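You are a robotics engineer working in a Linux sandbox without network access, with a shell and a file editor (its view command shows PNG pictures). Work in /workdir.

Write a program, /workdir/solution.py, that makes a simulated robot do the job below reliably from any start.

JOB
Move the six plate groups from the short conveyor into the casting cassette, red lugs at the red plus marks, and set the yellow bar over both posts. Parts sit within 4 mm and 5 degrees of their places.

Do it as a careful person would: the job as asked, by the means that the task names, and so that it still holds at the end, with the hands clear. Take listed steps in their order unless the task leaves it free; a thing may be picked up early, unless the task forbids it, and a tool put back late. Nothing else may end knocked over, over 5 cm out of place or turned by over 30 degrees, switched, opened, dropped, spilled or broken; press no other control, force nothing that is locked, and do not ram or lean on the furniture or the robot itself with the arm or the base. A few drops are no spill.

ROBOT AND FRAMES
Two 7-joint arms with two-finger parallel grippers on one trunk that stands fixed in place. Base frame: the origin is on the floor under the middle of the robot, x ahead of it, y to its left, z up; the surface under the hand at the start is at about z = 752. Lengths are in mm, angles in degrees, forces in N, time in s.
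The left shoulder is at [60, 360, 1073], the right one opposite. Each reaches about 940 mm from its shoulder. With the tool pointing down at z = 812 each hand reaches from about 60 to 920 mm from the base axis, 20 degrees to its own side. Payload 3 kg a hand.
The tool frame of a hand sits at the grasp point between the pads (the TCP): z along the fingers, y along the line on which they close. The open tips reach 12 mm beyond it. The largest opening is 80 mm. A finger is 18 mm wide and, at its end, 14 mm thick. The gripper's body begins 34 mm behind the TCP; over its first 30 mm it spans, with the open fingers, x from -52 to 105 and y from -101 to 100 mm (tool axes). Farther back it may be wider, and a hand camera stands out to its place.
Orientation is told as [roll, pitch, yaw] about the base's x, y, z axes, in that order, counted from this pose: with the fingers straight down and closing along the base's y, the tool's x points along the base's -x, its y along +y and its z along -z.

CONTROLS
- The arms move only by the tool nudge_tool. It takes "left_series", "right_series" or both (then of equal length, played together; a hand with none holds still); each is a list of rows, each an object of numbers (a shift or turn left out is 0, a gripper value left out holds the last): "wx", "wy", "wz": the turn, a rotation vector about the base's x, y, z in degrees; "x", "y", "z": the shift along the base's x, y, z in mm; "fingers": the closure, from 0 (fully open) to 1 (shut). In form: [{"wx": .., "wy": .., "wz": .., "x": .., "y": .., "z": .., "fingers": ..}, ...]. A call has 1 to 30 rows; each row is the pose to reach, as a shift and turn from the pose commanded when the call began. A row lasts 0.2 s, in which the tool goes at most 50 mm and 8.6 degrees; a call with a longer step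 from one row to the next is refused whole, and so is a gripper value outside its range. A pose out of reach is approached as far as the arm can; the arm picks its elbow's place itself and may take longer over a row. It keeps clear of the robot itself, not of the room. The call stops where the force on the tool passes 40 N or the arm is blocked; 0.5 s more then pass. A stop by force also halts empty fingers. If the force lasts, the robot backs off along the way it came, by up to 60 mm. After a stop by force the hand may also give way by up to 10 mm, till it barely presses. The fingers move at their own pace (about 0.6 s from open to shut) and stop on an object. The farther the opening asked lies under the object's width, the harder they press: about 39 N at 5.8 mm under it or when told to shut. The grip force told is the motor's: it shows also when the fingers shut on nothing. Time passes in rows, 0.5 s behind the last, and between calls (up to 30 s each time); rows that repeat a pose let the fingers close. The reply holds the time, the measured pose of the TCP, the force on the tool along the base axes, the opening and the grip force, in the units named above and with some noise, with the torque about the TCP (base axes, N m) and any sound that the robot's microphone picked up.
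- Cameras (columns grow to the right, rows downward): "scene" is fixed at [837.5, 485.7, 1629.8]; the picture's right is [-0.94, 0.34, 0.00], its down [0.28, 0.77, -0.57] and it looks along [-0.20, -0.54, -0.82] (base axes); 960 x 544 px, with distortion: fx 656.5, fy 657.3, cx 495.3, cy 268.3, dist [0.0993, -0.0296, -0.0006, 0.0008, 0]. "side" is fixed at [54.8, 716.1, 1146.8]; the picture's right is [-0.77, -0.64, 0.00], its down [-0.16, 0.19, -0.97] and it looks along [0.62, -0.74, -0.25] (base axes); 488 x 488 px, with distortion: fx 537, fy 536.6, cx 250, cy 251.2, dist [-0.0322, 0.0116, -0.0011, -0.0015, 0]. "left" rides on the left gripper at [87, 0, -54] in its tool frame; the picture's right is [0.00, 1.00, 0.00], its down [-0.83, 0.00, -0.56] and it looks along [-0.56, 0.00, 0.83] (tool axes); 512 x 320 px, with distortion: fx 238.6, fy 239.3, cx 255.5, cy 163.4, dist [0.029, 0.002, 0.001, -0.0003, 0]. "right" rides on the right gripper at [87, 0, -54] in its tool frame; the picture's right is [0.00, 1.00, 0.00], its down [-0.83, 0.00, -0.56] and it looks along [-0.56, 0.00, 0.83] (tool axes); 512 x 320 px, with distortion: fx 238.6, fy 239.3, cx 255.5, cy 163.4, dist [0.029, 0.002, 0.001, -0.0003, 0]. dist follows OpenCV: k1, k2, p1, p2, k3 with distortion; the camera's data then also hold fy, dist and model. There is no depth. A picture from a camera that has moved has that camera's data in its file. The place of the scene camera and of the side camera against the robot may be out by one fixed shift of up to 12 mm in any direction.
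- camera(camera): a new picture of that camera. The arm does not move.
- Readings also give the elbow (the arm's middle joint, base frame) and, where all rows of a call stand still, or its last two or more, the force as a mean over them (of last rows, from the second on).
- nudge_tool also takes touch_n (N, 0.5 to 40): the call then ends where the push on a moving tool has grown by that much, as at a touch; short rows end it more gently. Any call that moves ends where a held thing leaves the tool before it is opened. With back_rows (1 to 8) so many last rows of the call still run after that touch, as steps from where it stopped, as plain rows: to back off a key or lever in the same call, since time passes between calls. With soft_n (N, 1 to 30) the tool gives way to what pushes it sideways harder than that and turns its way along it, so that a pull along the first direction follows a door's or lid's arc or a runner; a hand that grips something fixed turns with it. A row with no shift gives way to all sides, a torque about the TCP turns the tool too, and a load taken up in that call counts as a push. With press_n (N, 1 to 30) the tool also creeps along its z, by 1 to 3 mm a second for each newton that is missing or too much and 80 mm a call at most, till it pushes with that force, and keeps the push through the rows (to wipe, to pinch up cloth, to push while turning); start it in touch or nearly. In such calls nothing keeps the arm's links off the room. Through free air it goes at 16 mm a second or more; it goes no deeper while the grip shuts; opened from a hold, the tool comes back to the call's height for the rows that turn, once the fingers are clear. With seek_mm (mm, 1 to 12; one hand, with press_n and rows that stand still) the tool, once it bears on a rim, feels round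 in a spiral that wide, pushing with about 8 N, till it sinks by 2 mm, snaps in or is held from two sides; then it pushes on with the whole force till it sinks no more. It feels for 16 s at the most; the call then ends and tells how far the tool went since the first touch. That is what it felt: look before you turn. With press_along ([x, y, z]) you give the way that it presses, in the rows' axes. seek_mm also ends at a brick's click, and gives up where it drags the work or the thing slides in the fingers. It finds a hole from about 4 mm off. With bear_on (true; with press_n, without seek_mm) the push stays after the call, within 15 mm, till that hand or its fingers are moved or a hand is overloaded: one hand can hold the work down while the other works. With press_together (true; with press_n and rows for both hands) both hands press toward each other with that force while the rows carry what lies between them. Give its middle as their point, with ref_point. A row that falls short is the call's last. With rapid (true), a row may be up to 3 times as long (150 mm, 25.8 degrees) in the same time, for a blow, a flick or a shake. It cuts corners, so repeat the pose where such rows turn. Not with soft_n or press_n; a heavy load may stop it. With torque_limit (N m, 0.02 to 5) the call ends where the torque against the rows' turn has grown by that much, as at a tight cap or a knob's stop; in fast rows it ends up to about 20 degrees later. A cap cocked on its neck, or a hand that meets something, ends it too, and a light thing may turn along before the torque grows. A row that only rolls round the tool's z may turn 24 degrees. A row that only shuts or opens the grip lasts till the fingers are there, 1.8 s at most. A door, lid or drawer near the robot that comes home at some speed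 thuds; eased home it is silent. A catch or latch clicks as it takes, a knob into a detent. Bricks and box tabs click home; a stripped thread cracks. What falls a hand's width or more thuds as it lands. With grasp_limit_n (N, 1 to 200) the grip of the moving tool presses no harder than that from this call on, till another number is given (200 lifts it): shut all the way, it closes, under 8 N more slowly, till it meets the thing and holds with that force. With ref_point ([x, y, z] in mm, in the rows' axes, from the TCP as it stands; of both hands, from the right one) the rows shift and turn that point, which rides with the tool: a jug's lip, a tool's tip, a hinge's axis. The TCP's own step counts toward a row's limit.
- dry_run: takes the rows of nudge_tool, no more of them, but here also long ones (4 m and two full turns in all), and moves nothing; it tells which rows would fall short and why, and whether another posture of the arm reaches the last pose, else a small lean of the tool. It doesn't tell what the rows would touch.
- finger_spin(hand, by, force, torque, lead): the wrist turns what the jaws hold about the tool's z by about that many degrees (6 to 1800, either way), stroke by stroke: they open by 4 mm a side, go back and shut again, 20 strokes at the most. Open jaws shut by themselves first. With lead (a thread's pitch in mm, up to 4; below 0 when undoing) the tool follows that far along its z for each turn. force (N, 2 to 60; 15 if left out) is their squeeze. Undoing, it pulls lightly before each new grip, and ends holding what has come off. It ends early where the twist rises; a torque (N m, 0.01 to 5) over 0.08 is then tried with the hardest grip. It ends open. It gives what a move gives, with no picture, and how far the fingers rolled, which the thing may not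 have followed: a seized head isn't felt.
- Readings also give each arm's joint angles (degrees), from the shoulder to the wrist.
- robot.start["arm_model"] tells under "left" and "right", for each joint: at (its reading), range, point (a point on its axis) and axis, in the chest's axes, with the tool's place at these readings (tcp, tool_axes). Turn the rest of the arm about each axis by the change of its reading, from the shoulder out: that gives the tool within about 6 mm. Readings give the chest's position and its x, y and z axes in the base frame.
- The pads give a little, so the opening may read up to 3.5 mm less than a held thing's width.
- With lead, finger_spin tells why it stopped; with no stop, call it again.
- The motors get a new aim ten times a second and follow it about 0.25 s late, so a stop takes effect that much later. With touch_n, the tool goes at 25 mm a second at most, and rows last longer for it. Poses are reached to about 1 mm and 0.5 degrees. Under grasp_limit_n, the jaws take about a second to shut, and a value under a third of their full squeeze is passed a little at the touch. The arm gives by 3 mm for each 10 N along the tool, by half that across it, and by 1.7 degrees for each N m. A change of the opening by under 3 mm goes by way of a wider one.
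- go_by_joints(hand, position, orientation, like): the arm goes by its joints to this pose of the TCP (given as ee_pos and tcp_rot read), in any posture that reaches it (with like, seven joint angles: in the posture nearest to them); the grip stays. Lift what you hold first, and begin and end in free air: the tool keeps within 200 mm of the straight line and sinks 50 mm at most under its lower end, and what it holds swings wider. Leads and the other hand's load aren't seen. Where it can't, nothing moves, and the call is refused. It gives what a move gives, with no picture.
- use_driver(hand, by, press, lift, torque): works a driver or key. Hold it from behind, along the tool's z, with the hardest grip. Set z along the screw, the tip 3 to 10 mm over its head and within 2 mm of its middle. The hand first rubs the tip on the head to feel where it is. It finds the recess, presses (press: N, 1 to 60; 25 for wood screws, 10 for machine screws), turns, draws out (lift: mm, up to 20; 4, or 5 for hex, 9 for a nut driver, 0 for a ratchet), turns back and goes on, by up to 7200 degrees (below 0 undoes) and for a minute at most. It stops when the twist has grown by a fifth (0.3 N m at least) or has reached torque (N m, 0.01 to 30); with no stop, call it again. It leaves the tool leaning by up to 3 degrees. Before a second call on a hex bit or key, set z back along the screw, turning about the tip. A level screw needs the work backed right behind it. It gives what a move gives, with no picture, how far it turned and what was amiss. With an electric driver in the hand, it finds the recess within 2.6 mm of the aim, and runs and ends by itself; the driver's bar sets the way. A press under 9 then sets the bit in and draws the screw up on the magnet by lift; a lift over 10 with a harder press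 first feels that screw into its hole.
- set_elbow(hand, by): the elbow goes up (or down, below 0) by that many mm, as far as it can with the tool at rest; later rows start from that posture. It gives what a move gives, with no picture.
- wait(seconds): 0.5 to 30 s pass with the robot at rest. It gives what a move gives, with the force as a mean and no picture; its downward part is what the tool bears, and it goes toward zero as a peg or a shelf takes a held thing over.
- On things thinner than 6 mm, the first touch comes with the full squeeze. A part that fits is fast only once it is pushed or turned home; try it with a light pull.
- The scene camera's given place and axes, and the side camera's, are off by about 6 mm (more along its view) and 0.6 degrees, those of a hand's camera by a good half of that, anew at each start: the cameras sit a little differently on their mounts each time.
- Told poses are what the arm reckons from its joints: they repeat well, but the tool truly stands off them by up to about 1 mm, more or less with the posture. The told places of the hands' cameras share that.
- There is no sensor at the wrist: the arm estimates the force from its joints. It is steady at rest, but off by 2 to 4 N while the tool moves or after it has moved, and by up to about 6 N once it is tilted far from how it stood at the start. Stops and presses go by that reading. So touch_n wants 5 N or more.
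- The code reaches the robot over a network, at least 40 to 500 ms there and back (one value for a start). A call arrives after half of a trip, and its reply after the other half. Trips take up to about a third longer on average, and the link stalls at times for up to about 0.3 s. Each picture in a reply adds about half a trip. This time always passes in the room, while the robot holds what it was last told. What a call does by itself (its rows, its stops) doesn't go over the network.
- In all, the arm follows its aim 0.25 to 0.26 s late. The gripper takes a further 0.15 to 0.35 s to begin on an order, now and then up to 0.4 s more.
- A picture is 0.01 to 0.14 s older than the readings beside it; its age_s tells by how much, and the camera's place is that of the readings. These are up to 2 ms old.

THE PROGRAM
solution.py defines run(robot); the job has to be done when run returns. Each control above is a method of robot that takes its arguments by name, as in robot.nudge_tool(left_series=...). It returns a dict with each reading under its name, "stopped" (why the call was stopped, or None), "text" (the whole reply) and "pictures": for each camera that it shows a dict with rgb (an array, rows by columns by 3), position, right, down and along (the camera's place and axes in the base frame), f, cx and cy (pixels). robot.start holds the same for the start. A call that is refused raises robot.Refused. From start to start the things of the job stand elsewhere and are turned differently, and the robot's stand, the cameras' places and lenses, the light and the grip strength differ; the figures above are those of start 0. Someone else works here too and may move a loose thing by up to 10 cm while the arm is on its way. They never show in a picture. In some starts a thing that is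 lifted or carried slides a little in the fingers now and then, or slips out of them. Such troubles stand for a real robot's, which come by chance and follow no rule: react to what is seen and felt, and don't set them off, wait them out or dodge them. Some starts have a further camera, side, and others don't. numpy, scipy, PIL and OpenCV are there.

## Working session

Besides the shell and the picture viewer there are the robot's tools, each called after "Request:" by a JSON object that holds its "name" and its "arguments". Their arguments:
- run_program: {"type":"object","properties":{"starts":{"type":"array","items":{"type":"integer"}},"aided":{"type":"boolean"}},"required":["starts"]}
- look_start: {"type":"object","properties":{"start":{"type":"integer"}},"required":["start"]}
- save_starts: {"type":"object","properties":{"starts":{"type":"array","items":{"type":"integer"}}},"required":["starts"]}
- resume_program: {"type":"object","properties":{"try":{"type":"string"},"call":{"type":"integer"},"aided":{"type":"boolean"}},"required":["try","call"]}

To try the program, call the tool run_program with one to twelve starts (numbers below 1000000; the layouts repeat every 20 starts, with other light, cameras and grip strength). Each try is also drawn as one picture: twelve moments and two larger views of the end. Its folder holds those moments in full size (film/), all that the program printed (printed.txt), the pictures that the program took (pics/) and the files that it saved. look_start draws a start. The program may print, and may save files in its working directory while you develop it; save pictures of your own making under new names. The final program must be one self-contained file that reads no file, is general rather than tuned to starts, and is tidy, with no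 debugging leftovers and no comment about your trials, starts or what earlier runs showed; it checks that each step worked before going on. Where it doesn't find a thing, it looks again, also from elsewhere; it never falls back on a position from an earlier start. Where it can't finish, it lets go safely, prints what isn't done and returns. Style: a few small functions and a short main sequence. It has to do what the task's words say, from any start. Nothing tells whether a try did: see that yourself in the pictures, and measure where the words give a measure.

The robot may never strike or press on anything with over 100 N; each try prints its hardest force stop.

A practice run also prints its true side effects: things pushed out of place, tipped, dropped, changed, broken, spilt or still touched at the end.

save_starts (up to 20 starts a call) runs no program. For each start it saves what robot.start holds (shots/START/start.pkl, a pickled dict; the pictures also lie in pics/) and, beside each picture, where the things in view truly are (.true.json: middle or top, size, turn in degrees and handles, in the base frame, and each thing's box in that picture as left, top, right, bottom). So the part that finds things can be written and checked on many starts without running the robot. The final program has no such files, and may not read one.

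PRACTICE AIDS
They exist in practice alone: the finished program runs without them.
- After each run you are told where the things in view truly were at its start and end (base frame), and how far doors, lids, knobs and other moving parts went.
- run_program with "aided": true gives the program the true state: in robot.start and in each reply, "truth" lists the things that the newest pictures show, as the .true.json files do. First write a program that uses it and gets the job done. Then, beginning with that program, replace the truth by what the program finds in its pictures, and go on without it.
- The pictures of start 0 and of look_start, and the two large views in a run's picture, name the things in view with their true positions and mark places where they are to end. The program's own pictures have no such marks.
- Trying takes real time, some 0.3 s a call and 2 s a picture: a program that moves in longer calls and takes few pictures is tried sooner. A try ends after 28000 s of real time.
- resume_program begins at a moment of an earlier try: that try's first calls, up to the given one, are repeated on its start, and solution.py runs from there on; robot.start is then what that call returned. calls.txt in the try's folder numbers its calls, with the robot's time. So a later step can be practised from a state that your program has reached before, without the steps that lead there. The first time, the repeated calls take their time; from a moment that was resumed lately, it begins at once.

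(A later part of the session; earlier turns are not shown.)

```bash
cd /workdir && cat dev/main.py
```

```text
"""Load six plate groups into the casting cassette and set the hold-down bar over its posts.

Poses are 4 x 4 matrices in mm. The cassette's frame lies in the middle of its base plate's top, y along the
row of pockets. A group's frame lies in the middle of its foot, red lugs toward -x. The bar's frame lies in
the middle of its underside, x along it. A hand's frame lies at the TCP, z up, the camera toward -x.
"""
from collections import namedtuple
from itertools import product

import cv2
import numpy as np
from numpy.linalg import inv, norm
from scipy import ndimage
from scipy.optimize import least_squares
from scipy.spatial.transform import Rotation

X, Y, Z, ROLL, PITCH, YAW = range(6)

PLATE_Z = 752  # top of the cassette's base plate; the heights below count from it
POCKET_Y = 80 * (np.arange(6) - 2.5)
MARK_X, POST_Y = 81.3, 270
WALL_TOP, FIN_TOP, POST_SHOULDER, POST_TOP = 50, 110, 136, 162
GROUP_SIZE = np.array([118, 38, 151])
LUG_MIDDLE = np.array([-43, 0, 143])
GRIP_HEIGHT, GRIP_HEIGHT_AT_POST = 123, 129  # TCP over a group's foot; the palm has to stay above a post
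HANDLE_HEIGHT, HANDLE_WIDTH = 44, 18
PALM_HALF_LENGTH, PALM_HEIGHT = 101, 34
BAR_WAIT_X = -169  # here the palm passes beside the loaded cassette
TRAVEL_Z = PLATE_Z + 250

# A thing as the cameras see it: boxes (low and high corner) that either have its colour or hide it.
Model = namedtuple("Model", "colour shown hiding")
LUGS = Model("red", [[(-50, y - 1.15, 136.3), (-35.6, y + 1.15, 150.1)] for y in range(-14, 15, 7)], [])
BAR = Model("yellow", [[(-290.5, -14, 0), (290.5, 14, 12)]],
            [[(x - 4, -4, 11.9), (x + 4, 4, 12)] for x in (-POST_Y, POST_Y)]
            + [[(x - 6, -7, 12), (x + 6, 7, 40)] for x in (-56, 56)] + [[(-62, -9, 40), (62, 9, 52)]])


class Trouble(Exception):
    """A step did not work out."""


def require(condition, complaint):
    if not condition:
        raise Trouble(complaint)


# ---------------------------------------------------------------- geometry

def frame(x=0, y=0, z=0, roll=0, pitch=0, yaw=0):
    pose = np.eye(4)
    pose[:3, :3] = Rotation.from_euler("xyz", [roll, pitch, yaw], degrees=True).as_matrix()
    pose[:3, 3] = x, y, z
    return pose


def numbers(pose):
    return np.r_[pose[:3, 3], Rotation.from_matrix(pose[:3, :3]).as_euler("xyz", degrees=True)]


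def apply(pose, points):
    return np.asarray(points, float) @ pose[:3, :3].T + pose[:3, 3]


def at_height(pose, z):
    return frame(z=z - pose[Z, 3]) @ pose


def alike(pose, other, mm, degrees, point=(0, 0, 0)):
    change = inv(pose) @ other
    return norm(apply(change, point) - point) < mm and norm(numbers(change)[3:]) < degrees


def levelled(pose, point, degrees):
    """The pose set upright about the point if it leans by less than that, else as it is."""
    roll, pitch, yaw = numbers(pose)[3:]
    if np.hypot(roll, pitch) > degrees:
        return pose
    return frame(*apply(pose, point), yaw=yaw) @ frame(*np.negative(point))


def plane(half_x, half_y, step):
    x, y = np.meshgrid(np.arange(-half_x, half_x + 0.1, step), np.arange(-half_y, half_y + 0.1, step), indexing="ij")
    return np.stack([x, y, 0 * x], -1)


# ---------------------------------------------------------------- pictures

class View:
    """A hand camera's picture. The rows from the fingertips on, if these are given, count as hidden."""

    def __init__(self, picture, mount, fingertips=None):
        self.told = np.eye(4)
        self.told[:3] = np.transpose([picture[key] for key in ("right", "down", "along", "position")])
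        self.pose = self.told @ mount
        self.focal = np.array([picture["f"], picture.get("fy", picture["f"])])
        self.centre = np.array([picture["cx"], picture["cy"]])
        self.dist = np.array(picture.get("dist", np.zeros(5)), float)
        rows = None if fingertips is None else int(self.pixels(fingertips)[1])
        r, g, b = np.moveaxis(picture["rgb"][:rows].astype(np.float32), 2, 0)
        light = (r + g + b) / 3 + 20
        self.chroma = {"red": r - g, "yellow": g - b}
        self.hue = {"red": (r - np.maximum(g, b)) / light, "yellow": (np.minimum(r, g) - b) / light,
                    "blue": (b - np.maximum(r, g)) / light}
        lens = np.vstack([np.c_[np.diag(self.focal), self.centre], [0, 0, 1]])
        grid = np.indices(r.shape, float)[::-1].reshape(2, -1).T
        self.rays = np.float32(np.c_[cv2.undistortPoints(grid[:, None], lens, self.dist)[:, 0], np.ones(r.size)])

    def pixels(self, points):
        seen = apply(inv(self.pose), points)
        x, y = np.moveaxis(np.clip(seen[..., :2] / np.maximum(seen[..., 2:], 1), -2, 2), -1, 0)
        k1, k2, p1, p2, k3 = self.dist
        r = x * x + y * y
        gain = 1 + r * (k1 + r * (k2 + r * k3)) + 2 * (p1 * y + p2 * x)
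        return np.stack([x * gain + p2 * r, y * gain + p1 * r], -1) * self.focal + self.centre

    def sample(self, colour, points, blur=0):
        """How pure that colour is where the points show; NaN where they don't."""
        where = np.moveaxis(self.pixels(points), -1, 0)[::-1]
        return ndimage.map_coordinates(ndimage.gaussian_filter(self.hue[colour], blur), where, order=1, cval=np.nan)


def agreed(views, colour, points, blur=0):
    """The least of that colour that any view shows at the points; 0 where fewer than two show them."""
    samples = np.array([view.sample(colour, points, blur) for view in views])
    return np.where(np.isfinite(samples).sum(0) > 1, np.fmin.reduce(samples), 0)


def box_faces(view, pose, boxes, rays, blur):
    """How much of each ray's blurred pixel the boxes' visible faces cover, indexed [face axis, box, ray]."""
    camera = np.float32(inv(pose) @ view.pose)
    rays = camera[:3, :3] @ rays.T * np.float32(0.85 * view.focal[0] / blur)
    corners = np.float32(boxes) - camera[:3, 3]
    faces = np.clip(0, corners[:, 0], corners[:, 1])

    def between_edges(axis, across):
        face, edges = faces[:, axis, None, None], corners[:, :, across, None]
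        sides = np.tanh((rays[across] * face - rays[axis] * edges) * (np.sign(face) / np.hypot(face, edges + 1e-3)))
        return np.maximum(sides[:, 0] - sides[:, 1], 0) / 2

    return np.array([between_edges(axis, axis - 1) * between_edges(axis, axis - 2) for axis in range(3)])


def render(view, pose, model, rays, blur):
    """The share of the model's coloured faces in each ray's pixel, indexed [face axis, ray]."""
    faces = box_faces(view, pose, model.shown + model.hiding, rays, blur)
    picture = np.zeros_like(faces[:, 0])
    for box in np.argsort(-norm(apply(pose, np.mean(model.shown, 1)) - view.pose[:3, 3], axis=1)):
        picture = picture * (1 - faces[:, box].sum(0)) + faces[:, box]
    return picture * np.prod(1 - faces[:, len(model.shown):].sum(0), 0)


def comparison(view, pose, model, scale):
    """A function that tells how the model at a pose near this one differs from the view, blurred by scale mm."""
    low, high = np.min(model.shown, (0, 1)), np.max(model.shown, (0, 1))
    hull = [[low - 2 * scale - 4, high + 2 * scale + 4]]
    near = np.flatnonzero(box_faces(view, pose, hull, view.rays, 0.5).sum((0, 1)) > 0.5)
    if len(near) < 100:
        return None
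    near = np.random.default_rng(0).permutation(near)[:1500 if scale else 6000]
    rays = view.rays[near]
    blur = scale * view.focal[0] / norm(apply(pose, (low + high) / 2) - view.pose[:3, 3])
    seen = ndimage.gaussian_filter(view.chroma[model.colour], blur).ravel()[near]
    sharp = scale < 1
    trust = 1 - 0.8 * sharp * render(view, pose, model, rays, 1.5)[Y]  # flanks are shaded unevenly
    seen = (seen - seen.mean()) / (seen.std() + 1e-3) * trust

    def misfit(moved):
        faces = render(view, moved, model, rays, np.hypot(blur, 1))
        shades = np.transpose(np.vstack([faces if sharp else faces.sum(0), np.ones(len(rays))]) * trust)
        return seen - shades @ np.linalg.lstsq(shades, seen, rcond=1e-3)[0]

    return misfit


def fit(views, model, pose, free, scales=(5, 2, 0.7, 0)):
    """Move the model along its free axes, coarse to fine, till it looks like the views: (pose, match up to 1)."""
    pivot = frame(*np.mean(model.shown, (0, 1)))
    axes = np.eye(6)[list(free)]
    for scale in scales:
        misfits = [misfit for view in views if (misfit := comparison(view, pose, model, scale))]
        if not misfits:
            return pose, 0

        def moved(step):
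            return pose @ pivot @ frame(*step @ axes) @ inv(pivot)

        def errors(step):
            return np.concatenate([misfit(moved(step)) for misfit in misfits])

        step = np.zeros(len(axes))
        stiffness = 0.01 + 0.1 * scale * (np.array(free) >= ROLL)
        for _ in range(8):
            error = errors(step)
            slopes = np.array([errors(step + 0.1 * unit) - error for unit in np.eye(len(axes))]) / 0.1
            weighted = slopes / (1 + 4 * error ** 2)
            change = np.linalg.solve(weighted @ slopes.T + np.diag(stiffness), -weighted @ error - stiffness * step)
            step += change / max(1, abs(change).max() / (scale + 2))
            if abs(change).max() < 0.03 + scale / 20:
                break
        pose, match = moved(step), 1 - np.mean(errors(step) ** 2)
    return pose, match


def best_match(picture, spots, shape, yaws):
    """Slide and turn shape(x, y), a pattern of weights, over a picture sampled at the spots: (score, spot, yaw)."""
    grid = plane(320, 320, norm(spots[0, 1] - spots[0, 0]))
    found = []
    for yaw in yaws:
        weights = shape(*np.moveaxis(apply(frame(yaw=-yaw), grid)[..., :2], 2, 0))
        score = cv2.filter2D(np.float32(picture), -1, weights / weights.clip(0).sum(), borderType=cv2.BORDER_CONSTANT)
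        found.append((score.max(), tuple(spots.reshape(-1, 3)[score.argmax()]), yaw))
    return max(found)


# ---------------------------------------------------------------- finding things

def find_cassette(views):
    """The rough pose of the cassette by its red end walls, and at which end of each pocket (+-1) they are."""
    spots = plane(360, 600, 4) + (520, 0, PLATE_Z + WALL_TOP)
    red = agreed(views, "red", spots).clip(0, 0.7)

    def by_turns(first):
        def walls(x, y):
            pocket = abs(y[..., None] - POCKET_Y) < 27
            return (abs(abs(x) - 64) < 5) * np.sign(x) * (pocket @ ends)
        ends = first * (-1) ** np.arange(6)
        return *best_match(red, spots, walls, range(-30, 31, 2)), tuple(ends)

    score, (x, y, _), yaw, red_ends = max(by_turns(1), by_turns(-1))
    require(score > 0.25, "the cassette is not to be seen")
    return frame(x, y, PLATE_Z, yaw=yaw), red_ends


def find_mark(view, mark):
    """The pixel of the red plus that lies within 10 mm of that pose, if all of it shows."""
    x, y, _ = abs(plane(12, 12, 0.5)).T
    cross = ndimage.gaussian_filter(np.float32((np.minimum(x, y) < 2.3) & (np.maximum(x, y) < 9.3)), 2)
    patch = np.nan_to_num(view.sample("red", apply(mark, plane(24, 24, 0.5))))
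    score = cv2.matchTemplate(patch, cross, cv2.TM_CCOEFF_NORMED)
    peak = np.maximum(score - score.max() + 0.1, 0)
    if score.max() < 0.85 or peak[[0, -1]].any() or peak[:, [0, -1]].any():
        return None
    return view.pixels(apply(mark, [*np.multiply(ndimage.center_of_mass(peak), 0.5) - 12, 0]))


def calibrate(views_by_hand, cassette, red_ends):
    """The exact pose of the cassette and how each camera sits on its hand, both from the plus marks."""
    marks = [(end * MARK_X, y, 0.5) for end, y in zip(red_ends, POCKET_Y)]
    sightings = [(hand, view, mark, pixel) for hand, views in enumerate(views_by_hand) for view in views
                 for mark in marks if (pixel := find_mark(view, cassette @ frame(*mark))) is not None]
    for hand in (0, 1):
        ends = [np.sign(mark[X]) for seen_by, _, mark, _ in sightings if seen_by == hand]
        require(min(ends.count(1), ends.count(-1)) >= 2, "too few plus marks are to be seen")
    spread = np.r_[50, 50, 0.3, 10, np.tile([3, 3, 3, 0.5, 0.5, 0.5], 2)]

    def unpack(values):
        return cassette @ frame(*values[:3], yaw=values[3]), [frame(*values[4:10]), frame(*values[10:])]

    def errors(values):
        pose, mounts = unpack(values)
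        for hand, view, _, _ in sightings:
            view.pose = view.told @ mounts[hand]
        misses = [view.pixels(apply(pose, mark)) - pixel for _, view, mark, pixel in sightings]
        return np.r_[np.ravel(misses), 0.3 * values / spread]

    result = least_squares(errors, 0 * spread, loss="soft_l1", f_scale=0.4)
    require(np.median(abs(result.fun)) < 0.5, "the plus marks do not agree")
    return unpack(result.x)


def sits_in(views, pocket):
    pose, match = fit(views, LUGS, pocket, (X, Y, Z, YAW), scales=(2, 0.7, 0))
    return match > 0.8 and alike(pose, pocket, 6, 5, LUG_MIDDLE)


def find_groups(views, cassette):
    """The poses of the groups: red spots on which the views agree, with the blue separators to one side."""
    heights = np.arange(96, 210, 6)[:, None] * (0, 0, 1)
    spots = apply(cassette, plane(280, 420, 4)[:, :, None] + heights + (50, 0, 0))
    red = agreed(views, "red", spots, blur=2)
    peaks = (red == ndimage.maximum_filter(red, 9)) & (red > 0.25)
    turns = [frame(yaw=yaw) for yaw in range(-180, 180, 5)]
    tops = np.array([apply(turn, plane(36, 12, 3) + (52, 0, -12)) for turn in turns])
    found = []
    for spot in spots[peaks]:
        blue = agreed(views, "blue", spot + tops, blur=1).clip(-0.1, 0.2).mean((1, 2))
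        guess = frame(*spot) @ turns[blue.argmax()] @ frame(*-LUG_MIDDLE)
        found.append(fit(views, LUGS, guess, (X, Y, Z, PITCH, YAW)))
    groups = []
    for pose, match in sorted(found, key=lambda candidate: -candidate[1]):
        if match > 0.8 and not any(alike(pose, other, 25, 999, LUG_MIDDLE) for other in groups):
            groups.append(levelled(pose, LUG_MIDDLE, 12))
    return groups


def find_bar(views, cassette):
    def strip(x, y):
        return (abs(x) < 290) * ((abs(y) < 14) - 0.5 * (abs(abs(y) - 26) < 7)) - (abs(x) < 55) * (abs(y) < 8)

    found = []
    for top in (0, 75, POST_SHOULDER + 20):
        spots = plane(320, 520, 4) + apply(cassette, (0, 0, top))
        _, spot, yaw = best_match(agreed(views, "yellow", spots).clip(0, 0.8), spots, strip, range(0, 180, 2))
        found.append(fit(views, BAR, frame(*spot, yaw=yaw) @ frame(z=-12), range(6), scales=(10, 5, 2, 0)))
    bar, match = max(found, key=lambda candidate: candidate[1])
    require(match > 0.75, "the bar is not to be seen")
    return bar


# ---------------------------------------------------------------- the robot

class Arm:
    def __init__(self, robot, name):
        self.robot, self.name, self.reply = robot, name, robot.start
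        self.side = 1 if name == "left" else -1
        self.mount = np.eye(4)

    def read(self, what):
        return self.reply[f"{self.name}_{what}"]

    @property
    def pose(self):
        return frame(*self.read("ee_pos"), *self.read("tcp_rot"))
< truncated lines 326-392 >
...25), 9)
            self.fingers(self.read("finger_gap") + 16)
        self.follow([at_height(self.pose, max(self.pose[Z, 3], TRAVEL_Z + 50))], 25)


class Cell:
    """The two arms, of which one works at a time, and the cassette once it is found."""

    def __init__(self, robot):
        self.arms = [Arm(robot, "left"), Arm(robot, "right")]
        self.cassette, self.pockets = None, []

    def use(self, arm):
        for other in self.arms:
            if other is not arm:
                other.park()
        self.arm = arm
        return arm

    def arm_for(self, pose):
        return min(self.arms, key=lambda arm: (not arm.turns_to(pose), -arm.side * pose[Y, 3]))

    def tour(self, origin, stations):
        """The views of the left and of the right hand from poses given for the left one; the right mirrors them."""
        views = {}
        for arm in sorted(self.arms, key=lambda arm: arm is not self.arm):
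            self.use(arm)
            for x, y, z, pitch, yaw in stations:
                arm.travel(origin @ frame(x, y * arm.side, z, 0, pitch, yaw * arm.side))
                views.setdefault(arm, []).append(arm.look())
        return [views[arm] for arm in self.arms]

    def overview(self, attempt):
        """Four views of the work place, from somewhat other places at each attempt."""
        x, y = [(0, 0), (-25, 30), (-50, 60)][attempt % 3]
        return sum(self.tour(self.cassette, [(70 + x, 170 + y, 400, 0, 0), (-20 + x, 160 + y, 500, 14, 0)]), [])


# ---------------------------------------------------------------- the groups

def outline(group):
    """Points around the group as seen from above, all at the height of its top."""
    points = apply(group, plane(1, 1, 0.25).reshape(-1, 1, 3) * GROUP_SIZE / 2 + np.outer((0, 1), (0, 0, GROUP_SIZE[Z])))
    points[..., Z] = points[..., Z].max()
    return points.reshape(-1, 3)


def highest_within(pose, half_sizes, obstacles):
    inside = (abs(apply(inv(pose), obstacles)[:, :2]) < half_sizes).all(1)
    return obstacles[inside, Z].max(initial=0)


def carry_route(cell, pocket, obstacles):
    """Poses for the held group's foot on the lowest way to above the pocket.

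    It goes around what is tall, and comes in at a slant so that the pocket's walls would bear it if it fell.
    """
    arm, cassette = cell.arm, cell.cassette
    x0, y0 = apply(inv(cassette), arm.pose[:3, 3])[:2]
    y1 = apply(inv(cassette), pocket[:3, 3])[Y]
    yaw0, yaw1 = (arm.wound(pose)[YAW] - numbers(cassette)[YAW] for pose in (arm.pose, pocket))
    routes = []
    for slant, aside, mouth in product((20, -20, 0), (0, 15, -15, 40, -40), (y1, (y0 + y1) / 2)):
        route = np.array([(x0, y0, yaw0), (min(x0, 95), y0, yaw0), (min(x0, 65), mouth, yaw0 + slant),
                          (0, y1 + aside, yaw0 + slant), (0, y1 + aside, yaw1 + np.clip(yaw0 + slant - yaw1, -30, 30)),
                          (0, y1, yaw1)])
        steps = np.linspace(route[:-1], route[1:], 12, axis=1).reshape(-1, 3)
        tops = [highest_within(cassette @ frame(x, y, yaw=yaw), GROUP_SIZE[:2] / 2 + 7, obstacles) for x, y, yaw in steps]
        level = max(FIN_TOP, round(max(tops) - cassette[Z, 3], -1)) + 12
        routes.append((level, slant == 0, abs(np.diff(route, axis=0)).sum(), route.tolist()))
    level, _, _, route = min(routes)
    return [cassette @ frame(x, y, level, yaw=yaw) for x, y, yaw in route]


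def pick_group(arm, group, grip_height):
    """Look at the group from close by till it stands where it is expected, and grip it."""
    arm.fingers(60)
    for _ in range(4):
        arm.travel(group @ frame(-45, 0, 202))
        seen, match = fit([arm.look()], LUGS, group, range(6), scales=(10, 5, 2, 0.7, 0))
        require(match > 0.85, "a group is not where it was")
        expected, group = group, levelled(seen, LUG_MIDDLE, 7)
        if alike(group, expected, 8, 8, LUG_MIDDLE):
            break
    else:
        raise Trouble("the looks at a group do not agree")
    arm.move(group @ frame(z=GROUP_SIZE[Z] + 10), step=25)
    require(not arm.feel(group @ frame(z=grip_height), 12), "the fingers met something over a group")
    arm.fingers(0)
    require(arm.holds(GROUP_SIZE[Y]), "the fingers missed a group")


def group_in_hand(arm, grip_height):
    """The pose of the held group in the hand's frame; between the pads it can only slide and pitch."""
    seen, match = fit([arm.look(between_fingers=True)], LUGS, arm.pose @ frame(z=-grip_height), (X, Y, Z, PITCH, YAW))
    require(match > 0.7 and arm.holds(GROUP_SIZE[Y]), "a group is no longer in the hand")
    held = inv(arm.pose) @ seen
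    x, _, z = apply(held, LUG_MIDDLE)
    return levelled(frame(x, 0, z, pitch=numbers(held)[PITCH]) @ frame(*-LUG_MIDDLE), LUG_MIDDLE, 1.5)


def seat_group(arm, pocket, grip_height):
    """Lower the held group into the pocket below it, a little to one side if it catches on the rim."""
    for x, y in (0, 0), (0, 0), (3, 0), (-3, 0), (0, 2.5), (0, -2.5):
        held = group_in_hand(arm, grip_height)
        over = pocket @ frame(x, y, WALL_TOP + 14) @ inv(held)
        arm.move(over, step=20)
        arm.feel(pocket @ frame(x, y, -5) @ inv(held), 9)
        require(arm.holds(GROUP_SIZE[Y]), "a group is no longer in the hand")
        if (inv(pocket) @ arm.pose @ held)[Z, 3] < 10:
            arm.fingers(52)
            arm.move(at_height(arm.pose, TRAVEL_Z), step=30)
            require(sits_in([arm.look()], pocket), "a group does not sit in its pocket")
            return
        arm.move(over, step=10)
    arm.move(over @ frame(yaw=20))
    raise Trouble("a group does not go into its pocket")


def move_group(cell, group, pocket, obstacles):
    arm = cell.use(cell.arm_for(group))
    at_post = abs(apply(inv(cell.cassette), pocket[:3, 3])[Y]) > POST_Y - PALM_HALF_LENGTH - 20
    grip_height = GRIP_HEIGHT_AT_POST if at_post else GRIP_HEIGHT
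    pick_group(arm, group, grip_height)
    route = [foot @ frame(z=grip_height) for foot in carry_route(cell, pocket, obstacles)]
    arm.move(at_height(arm.pose, route[0][Z, 3]), *route[:2], step=25)
    arm.move(*route[2:], step=25)
    seat_group(arm, pocket, grip_height)


def load_groups(cell, attempt):
    """True if all pockets are seen to be filled; else move the groups that are to be found into the empty ones."""
    views = cell.overview(attempt)
    filled, empty = [], []
    for pocket in cell.pockets:
        (filled if sits_in(views, pocket) else empty).append(pocket)
    if not empty:
        return True
    loose = [group for group in find_groups(views, cell.cassette)
             if not any(alike(group, pocket, 25, 999, LUG_MIDDLE) for pocket in filled)][:len(empty)]
    require(len(loose) == len(empty), f"{len(empty) - len(loose)} of the groups are not to be seen")
    jobs = list(zip(sorted(loose, key=lambda group: (inv(cell.cassette) @ group)[Y, 3]), empty))
    posts = apply(cell.cassette, [(x, y + side * POST_Y, POST_TOP) for x, y, side in product((-8, 0, 8), (-10, 10), (-1, 1))])

    def around(job):
        others = filled + [other[0] for other in jobs if other is not job]
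        return np.vstack([posts] + [outline(group) for group in others])

    def urgency(job):
        """Groups with room for the fingers first; of these, strays, and then those that need room to be turned."""
        group, pocket = job
        arm = cell.arm_for(group)
        crowded = highest_within(group, (15, 50), around(job)) > group[Z, 3] + FIN_TOP
        on_conveyor = (inv(cell.cassette) @ group)[X, 3] > 150
        return crowded, on_conveyor, arm is not cell.arm, alike(group, pocket, 999, 45), abs(pocket[Y, 3] - cell.cassette[Y, 3])

    while jobs:
        job = min(jobs, key=urgency)
        move_group(cell, *job, around(job))
        jobs = [other for other in jobs if other is not job]
        filled.append(job[1])
    return False


# ---------------------------------------------------------------- the bar

def facing(arm, bar):
    """The bar's pose with the end in front that suits this wrist."""
    return min(bar, bar @ frame(yaw=180), key=lambda pose: abs(arm.wound(pose)[YAW] + 90 * arm.side))


def look_at_bar(cell, bar):
    """Take the nearer hand over the bar and measure it there."""
    arm = cell.use(cell.arms[int(bar[Y, 3] + cell.cassette[Y, 3] < 0)])
    arm.fingers(HANDLE_WIDTH + 26)
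    x, y, z = bar[:3, 3]
    arm.travel(frame(x + 20, y, z + 340, pitch=20))
    bar, match = fit([arm.look()], BAR, bar, range(6), scales=(10, 5, 2, 0))
    require(match > 0.8, "the bar is not where it was")
    roll, pitch, yaw = numbers(bar)[3:]
    require(abs(roll) < 40, "the bar lies on its side")
    return arm, facing(arm, frame(*bar[:3, 3], roll * (abs(roll) > 6), pitch * (abs(pitch) > 1), yaw))


def grip_bar(arm, bar, lean=0, force=200):
    """Look once more on the way down, then grip the handle."""
    handle = bar @ frame(z=HANDLE_HEIGHT + abs(lean) / 15, roll=lean)
    arm.travel(frame(z=130) @ handle)
    seen, match = fit([arm.look()], BAR, bar, (X, Y, YAW))
    require(match > 0.7 and alike(seen, bar, 4, 1.5), "the bar has been moved")
    arm.move(frame(z=30) @ handle, step=20)
    require(not arm.feel(handle, 12), "the hand met something over the bar")
    arm.fingers(0, force)
    require(arm.holds(HANDLE_WIDTH + abs(lean) / 5, within=6), "the fingers missed the bar's handle")
    return inv(handle) @ bar


def release_bar(arm):
    arm.fingers(HANDLE_WIDTH + 26)
    arm.move(at_height(arm.pose, max(arm.pose[Z, 3] + 100, TRAVEL_Z)), step=30)


def in_the_palms_way(cell, bar):
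    """Whether groups in the cassette would keep the upright hand from the bar's handle."""
    x, y, z = apply(inv(cell.cassette), bar[:3, 3])
    return z < WALL_TOP and abs(y) < POST_Y and BAR_WAIT_X + 5 < x < 0


def shift_bar(cell, arm, bar, lean):
    """Move the bar away from the cassette: just off the table with the hand upright, or sliding with it leaned."""
    held = grip_bar(arm, bar, lean, force=15 if lean else 200)
    _, y, z = apply(inv(cell.cassette), bar[:3, 3])
    hand = facing(arm, cell.cassette @ frame(BAR_WAIT_X, y, z, yaw=90)) @ inv(held)
    lift = frame(z=1 if lean else 6)
    arm.move(lift @ arm.pose, lift @ hand, step=10)
    if not lean:
        arm.feel(frame(z=-5) @ hand, 7)
    release_bar(arm)


def make_room(cell, attempt):
    """True if the bar will be within the hand's reach beside the loaded cassette; else move it there."""
    arm, bar = look_at_bar(cell, find_bar(cell.overview(attempt), cell.cassette))
    if in_the_palms_way(cell, bar):
        shift_bar(cell, arm, bar, lean=0)
        arm, bar = look_at_bar(cell, find_bar_near(cell, bar, arm))
    return not in_the_palms_way(cell, bar)


def find_bar_near(cell, bar, arm):
    _, y, z = apply(inv(cell.cassette), bar[:3, 3])
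    return cell.cassette @ frame(BAR_WAIT_X, y, z, yaw=90)


def thread_bar(arm, seat, held):
    """Lower the held bar over the posts below it, a little to one side if it catches on them."""
    for x, y, yaw in (0, 0, 0), (0, 0, 0.5), (0, 0, -0.5), (0, 2.5, 0), (0, -2.5, 0), (3, 0, 0), (-3, 0, 0):
        seen, match = fit([arm.look()], BAR, arm.pose @ held, (X, Y, Z), scales=(5, 2, 0))
        require(match > 0.7 and arm.holds(HANDLE_WIDTH), "the bar is no longer in the hand")
        slide = (inv(arm.pose @ held) @ seen)[X, 3]
        aim = seat @ frame(x - slide * (abs(slide) > 2), y, yaw=yaw) @ inv(held)
        over = frame(z=POST_TOP - POST_SHOULDER + 12) @ aim
        arm.move(over, step=10)
        arm.feel(frame(z=-6) @ aim, 7)
        require(arm.holds(HANDLE_WIDTH), "the bar is no longer in the hand")
        if arm.pose[Z, 3] - aim[Z, 3] < 6:
            return release_bar(arm)
        arm.move(over, step=10)
    raise Trouble("the bar does not go over the posts")


def set_bar(cell, attempt):
    """True if the bar is seen on the posts over six seated groups; else carry it there."""
    views = cell.overview(attempt)
    bar = find_bar(views, cell.cassette)
    seat = cell.cassette @ frame(z=POST_SHOULDER, yaw=90)
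    if alike(facing(cell.arm, bar), facing(cell.arm, seat), 4, 5):
        require(all(sits_in(views, pocket) for pocket in cell.pockets), "not all groups are seen in their pockets")
        return True
    arm, bar = look_at_bar(cell, bar)
    x, y, _ = apply(inv(cell.cassette), bar[:3, 3])
    if in_the_palms_way(cell, bar):
        leans = np.radians(np.arange(31, 60))
        clear = PALM_HALF_LENGTH * np.cos(leans) - PALM_HEIGHT * np.sin(leans) < -x - GROUP_SIZE[X] / 2 - 6
        require(clear.any(), "the bar lies too close to the groups")
        shift_bar(cell, arm, bar, lean=arm.side * np.degrees(leans[clear.argmax()]))
        return False
    held = grip_bar(arm, bar)
    seat = facing(arm, seat)
    over = at_height(seat, cell.cassette[Z, 3] + POST_TOP + 14)
    beside = frame(*apply(cell.cassette, (max(x, -95), y, 0))[:2], over[Z, 3], *numbers(bar)[3:])
    lifted = at_height(bar, max(bar[Z, 3] + 10, cell.cassette[Z, 3] + 90))
    arm.move(*(pose @ inv(held) for pose in (lifted, at_height(beside, max(beside[Z, 3], lifted[Z, 3])), over)), step=20)
    thread_bar(arm, seat, held)
    return False


# ---------------------------------------------------------------- the job

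def locate_cassette(cell, attempt):
    """Find the cassette from high up, then measure it and the cameras from around it."""
    x, y = [(450, 0), (400, -100), (500, 100), (400, 100), (500, -100)][attempt % 5]
    rough, red_ends = find_cassette(sum(cell.tour(frame(x, y, PLATE_Z), [(0, 170, 500, 12, 0)]), []))
    stations = [(-60, 60, 320, 20, 0), (-75, 60, 250, 0, 0), (-90, 150, 280, 0, -90), (75, 60, 260, 0, -180)]
    cell.cassette, mounts = calibrate(cell.tour(rough, stations), rough, red_ends)
    for arm, mount in zip(cell.arms, mounts):
        arm.mount = mount
    cell.pockets = [cell.cassette @ frame(y=y, yaw=180 * (end > 0)) for end, y in zip(red_ends, POCKET_Y)]
    return True


def persist(cell, step, attempts):
    """Repeat the step till it reports that its result is there to be seen."""
    for attempt in range(attempts):
        try:
            if step(cell, attempt):
                return True
        except Trouble as trouble:
            print(f"Looking again: {trouble}")
            cell.arm.let_go()
    return False


def run(robot):
    cell = Cell(robot)
    if not persist(cell, locate_cassette, 5):
        print("Not done: the cassette was not found; no group is loaded and the bar is not set.")
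    else:
        persist(cell, make_room, 3)
        if not persist(cell, load_groups, 10):
            print("Not done: not all groups sit in the cassette, and the bar is not set.")
        elif not persist(cell, set_bar, 8):
            print("Not done: the groups were loaded, but the bar is not seen over them on both posts.")
        else:
            print("Done: six groups sit in the cassette and the bar lies over both posts.")
    persist(cell, lambda *_: not cell.arm.park(), 2)
```

```bash
cd /workdir && cat dev/wrap.py; ls runs dev
```

```text
# ======================= development wrapper (not part of the program) =======================
import pickle, sys, time, traceback
_LOG, _TXT, _SEEN = [], [], {}
_DROPS = {}
def _things(r): return [t for t in r.get('truth', []) if 'plate group' in t['name'] or 'hold-down' in t['name']]
def _where():
    names = [f.name for f in traceback.extract_stack() if f.name in globals() and not f.name.startswith('_') and f.name not in ('run', 'persist')]
    return '/'.join(names)
class _Spy:
    def __init__(s, robot):
        s.robot, s.Refused = robot, robot.Refused
        s.start = {k: v for k, v in robot.start.items() if k != 'truth'}; s.last = {h: robot.start for h in ('left', 'right')}; s.t = 0; s.n = 0; s.count = {}
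    def note(s, r):
        for t in _things(r):
            key = (t['name'][:4], tuple(t['centre']), t['yaw'], t['tilt'])
            if key not in _SEEN: _SEEN[key] = 1; _TXT.append('      truth ' + str(key))
    def nudge_tool(s, **kw):
        h = 'left' if 'left_series' in kw else 'right'; w = _where(); s.n += 1
        kw = _hook(s, h, w, kw)
        r = s.robot.nudge_tool(**kw); s.last[h] = r; s.t = r['time_s']
        extra = {k[:30]: str(v)[:110] for k, v in r.items() if not k.startswith(('left_', 'right_', 'chest', 'stop')) and k not in ('text', 'time_s', 'stopped', 'truth', 'pictures') and 'allow' not in k}
        _TXT.append(f"{s.t} #{s.n} {w} {h} n{len(kw[h+'_series'])} {r[h+'_ee_pos']} {r[h+'_tcp_rot']} F {r[h+'_contact_force']} gap {r[h+'_finger_gap']} {r[h+'_finger_force']} {(r['stopped'] or '')[:100]} {extra or ''}")
        s.note(r)
        return {k: v for k, v in r.items() if k != 'truth'}
    def camera(s, camera):
        r = s.robot.camera(camera=camera); l = s.last[camera]; s.n += 1
        _LOG.append(dict(tag=_where(), cam=camera, pic=r['pictures'][camera], truth=r.get('truth'), pose=np.r_[l[camera + '_ee_pos'], l[camera + '_tcp_rot']], t=s.t))
        _TXT.append(f"{s.t} #{s.n} picture {len(_LOG)-1} {_where()}"); s.note(r)
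        return {k: v for k, v in r.items() if k != 'truth'}
def _hook(s, h, w, kw): return kw
_fit, _calibrate, _run, _route = fit, calibrate, run, carry_route
def fit(views, model, pose, free, **kw):
    p, m = _fit(views, model, pose, free, **kw)
    _TXT.append(f"   fit {_where()} {model.colour} {m:.2f} centre {apply(p, (0, 0, 75.5 if model is LUGS else 26)).round(1).tolist()} {numbers(p)[3:].round(1).tolist()} moved {numbers(inv(pose) @ p).round(1).tolist()}")
    return p, m
def calibrate(*a):
    c, m = _calibrate(*a); _LOG[0]['cal'] = (c, dict(left=m[0], right=m[1]), a[2])
    _TXT.append(f"   cal {numbers(c).round(2).tolist()} {[numbers(x).round(2).tolist() for x in m]}")
    return c, m
def carry_route(cell, *a):
    r = _route(cell, *a); _TXT.append('   route ' + str([numbers(inv(cell.cassette) @ p)[[0, 1, 2, 5]].round().astype(int).tolist() for p in r])); return r
def run(robot):
    spy = _Spy(robot); t0 = time.process_time()
    try: _run(spy)
    finally:
        pickle.dump(_LOG, open('log.pkl', 'wb')); open('trace.txt', 'w').write('\n'.join(_TXT)); print('cpu', round(time.process_time() - t0), 'pictures', len(_LOG))
dev:
cal.pkl
fix0.npy
lib.py
m1.py
m2.py
m3.py
main.py
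mont.py
probe2_head.py
probe3.py
probe4.py
probe_head.py
t1.py
t2.py
t3.py
t4.py
t5.py
t6.py
t7.py
vis.py
wrap.py

runs:
002_start12
003_start0
004_start0
005_start0
006_start0
006_start12
007_start1
007_start12
007_start2
007_start3
007_start4
007_start5
007_start6
007_start7
008_start10
008_start11
008_start12
008_start4
008_start8
008_start9
```

```bash
cd /workdir && sed -n 312,400p dev/main.py
```

```text
class Arm:
    def __init__(self, robot, name):
        self.robot, self.name, self.reply = robot, name, robot.start
        self.side = 1 if name == "left" else -1
        self.mount = np.eye(4)

    def read(self, what):
        return self.reply[f"{self.name}_{what}"]

    @property
    def pose(self):
        return frame(*self.read("ee_pos"), *self.read("tcp_rot"))

    def holds(self, width, within=4):
        return abs(self.read("finger_gap") - width) < within and self.read("finger_force") > 5

    def wound(self, pose):
        """The pose's numbers, with the yaw counted the way that this wrist gets there."""
        values = numbers(pose)
        values[YAW] = self.side * ((self.side * values[YAW] + 232) % 360 - 232)
        return values

    def turns_to(self, pose):
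        return -205 < self.side * self.wound(pose)[YAW] < 100

    def look(self, between_fingers=False):
        picture = self.robot.camera(camera=self.name)["pictures"][self.name]
        return View(picture, self.mount, None if between_fingers else apply(self.pose, (-14, 0, -12)))

    def send(self, rows, **limits):
        try:
            self.reply = self.robot.nudge_tool(**{f"{self.name}_series": rows}, **limits)
        except self.robot.Refused as refusal:
            raise Trouble(f"a move was refused: {refusal}")
        return not self.reply["stopped"]

    def fingers(self, gap, force=200):
        self.send([{"fingers": 1 - min(gap, 80) / 80}] * 4, grasp_limit_n=force)

    def follow(self, goals, step, **limits):
        """Go through the poses on straight lines, easing in and out; False if the arm was stopped."""
        path = [self.wound(self.pose)]
        for goal in goals:
            way = self.wound(goal) - path[-1]
            count = int(max(norm(way[:3]) / step, abs(way[3:]).sum() / 8)) + 1
            path += list(path[-1] + np.convolve(np.ones(count), np.ones(3)).cumsum()[:, None] / (3 * count) * way)
        poses = [frame(*values) for values in path + path[-1:]]
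        for first in range(0, len(poses) - 1, 30):
            start, rows = poses[first], []
            for pose in poses[first + 1:first + 31]:
                turn = Rotation.from_matrix(pose[:3, :3] @ start[:3, :3].T).as_rotvec(degrees=True)
                rows.append(dict(zip(("x", "y", "z", "wx", "wy", "wz"), np.r_[(pose - start)[:3, 3], turn].tolist())))
            if not self.send(rows, **limits):
                return False
        return True

    def move(self, *goals, step=45):
        require(self.follow(goals, step), f"the {self.name} hand was stopped: {self.reply['stopped']}")
        require(alike(self.pose, goals[-1], 8, 3), f"the {self.name} hand fell short of its aim")

    def feel(self, goal, force):
        """Go slowly toward the pose; True if the hand met something on the way."""
        return not self.follow([goal], 5, touch_n=force)

    def travel(self, goal):
        """Go to the pose above everything that stands on the table."""
        over = [at_height(pose, max(pose[Z, 3], TRAVEL_Z)) for pose in (self.pose, goal)]
        self.move(*over, goal)

    def park(self):
        rest = frame(400, 520 * self.side, 1180)
        if not alike(self.pose, rest, 10, 5):
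            self.travel(rest)

    def let_go(self):
        """Set down what is in the hand, if anything, and rise."""
        self.send([{"z": 0}] * 3)
        if self.holds(40, within=33):
            self.feel(at_height(self.pose, PLATE_Z + 25), 9)
            self.fingers(self.read("finger_gap") + 16)
        self.follow([at_height(self.pose, max(self.pose[Z, 3], TRAVEL_Z + 50))], 25)


class Cell:
    """The two arms, of which one works at a time, and the cassette once it is found."""

    def __init__(self, robot):
        self.arms = [Arm(robot, "left"), Arm(robot, "right")]
```

```bash
cd /workdir && cat dev/main.py dev/wrap.py > solution.py && python -c "import solution"
```

```text
(no output)
```

Request:
{"name": "run_program", "arguments": {"starts": [0], "aided": true}}

```text
start 0: the program ran to its end; ended at 561 s after 208 calls; force stops 0; side effects: none; picture: runs/009_start0/film.png
truly, at the start (base frame, mm): red-tipped plate group middle [765.0, 250.0, 873.0], turned 0.0 degrees; red-tipped plate group middle [765.0, 150.0, 873.0], turned 0.0 degrees; red-tipped plate group middle [765.0, 50.0, 873.0], turned 0.0 degrees; red-tipped plate group middle [762.0, -49.0, 873.0], turned 1.0 degrees; red-tipped plate group middle [765.0, -150.0, 873.0], turned 0.0 degrees; red-tipped plate group middle [765.0, -250.0, 873.0], turned 0.0 degrees; hold-down bar middle [440.0, -13.0, 766.0], turned -92.0 degrees; cell link middle [575.0, 495.0, 751.0], turned 0.0 degrees; cell link middle [575.0, 545.0, 751.0], turned 0.0 degrees; cell link middle [575.0, 595.0, 751.0], turned 0.0 degrees; motorcycle battery cover middle [695.0, 595.0, 753.0], turned -90.0 degrees; leaflet middle [976.0, 0.0, 1073.0], turned -90.0 degrees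; blue lead middle [590.0, -522.0, 749.0]; blue connector middle [725.0, -520.0, 756.0], turned 180.0 degrees; cell link middle [575.0, 645.0, 751.0], turned 0.0 degrees
truly, at the end (base frame, mm): red-tipped plate group middle [574.0, 201.0, 827.0], turned 0.0 degrees; red-tipped plate group middle [576.0, 121.0, 827.0], turned -180.0 degrees; red-tipped plate group middle [575.0, 40.0, 827.0], turned 0.0 degrees; red-tipped plate group middle [576.0, -40.0, 827.0], turned 180.0 degrees; red-tipped plate group middle [574.0, -120.0, 827.0], turned 0.0 degrees; red-tipped plate group middle [576.0, -200.0, 827.0], turned 180.0 degrees; hold-down bar middle [575.0, 0.0, 914.0], turned -90.0 degrees; blue connector middle [455.0, -520.0, 756.0], turned 0.0 degrees; red connector middle [445.0, -575.0, 756.0], turned 0.0 degrees; push-in vent plug middle [480.0, 633.0, 758.0], turned -90.0 degrees
Looking again: the left hand fell short of its aim
Done: six groups sit in the cassette and the bar lies over both posts.
cpu 25 pictures 60
```

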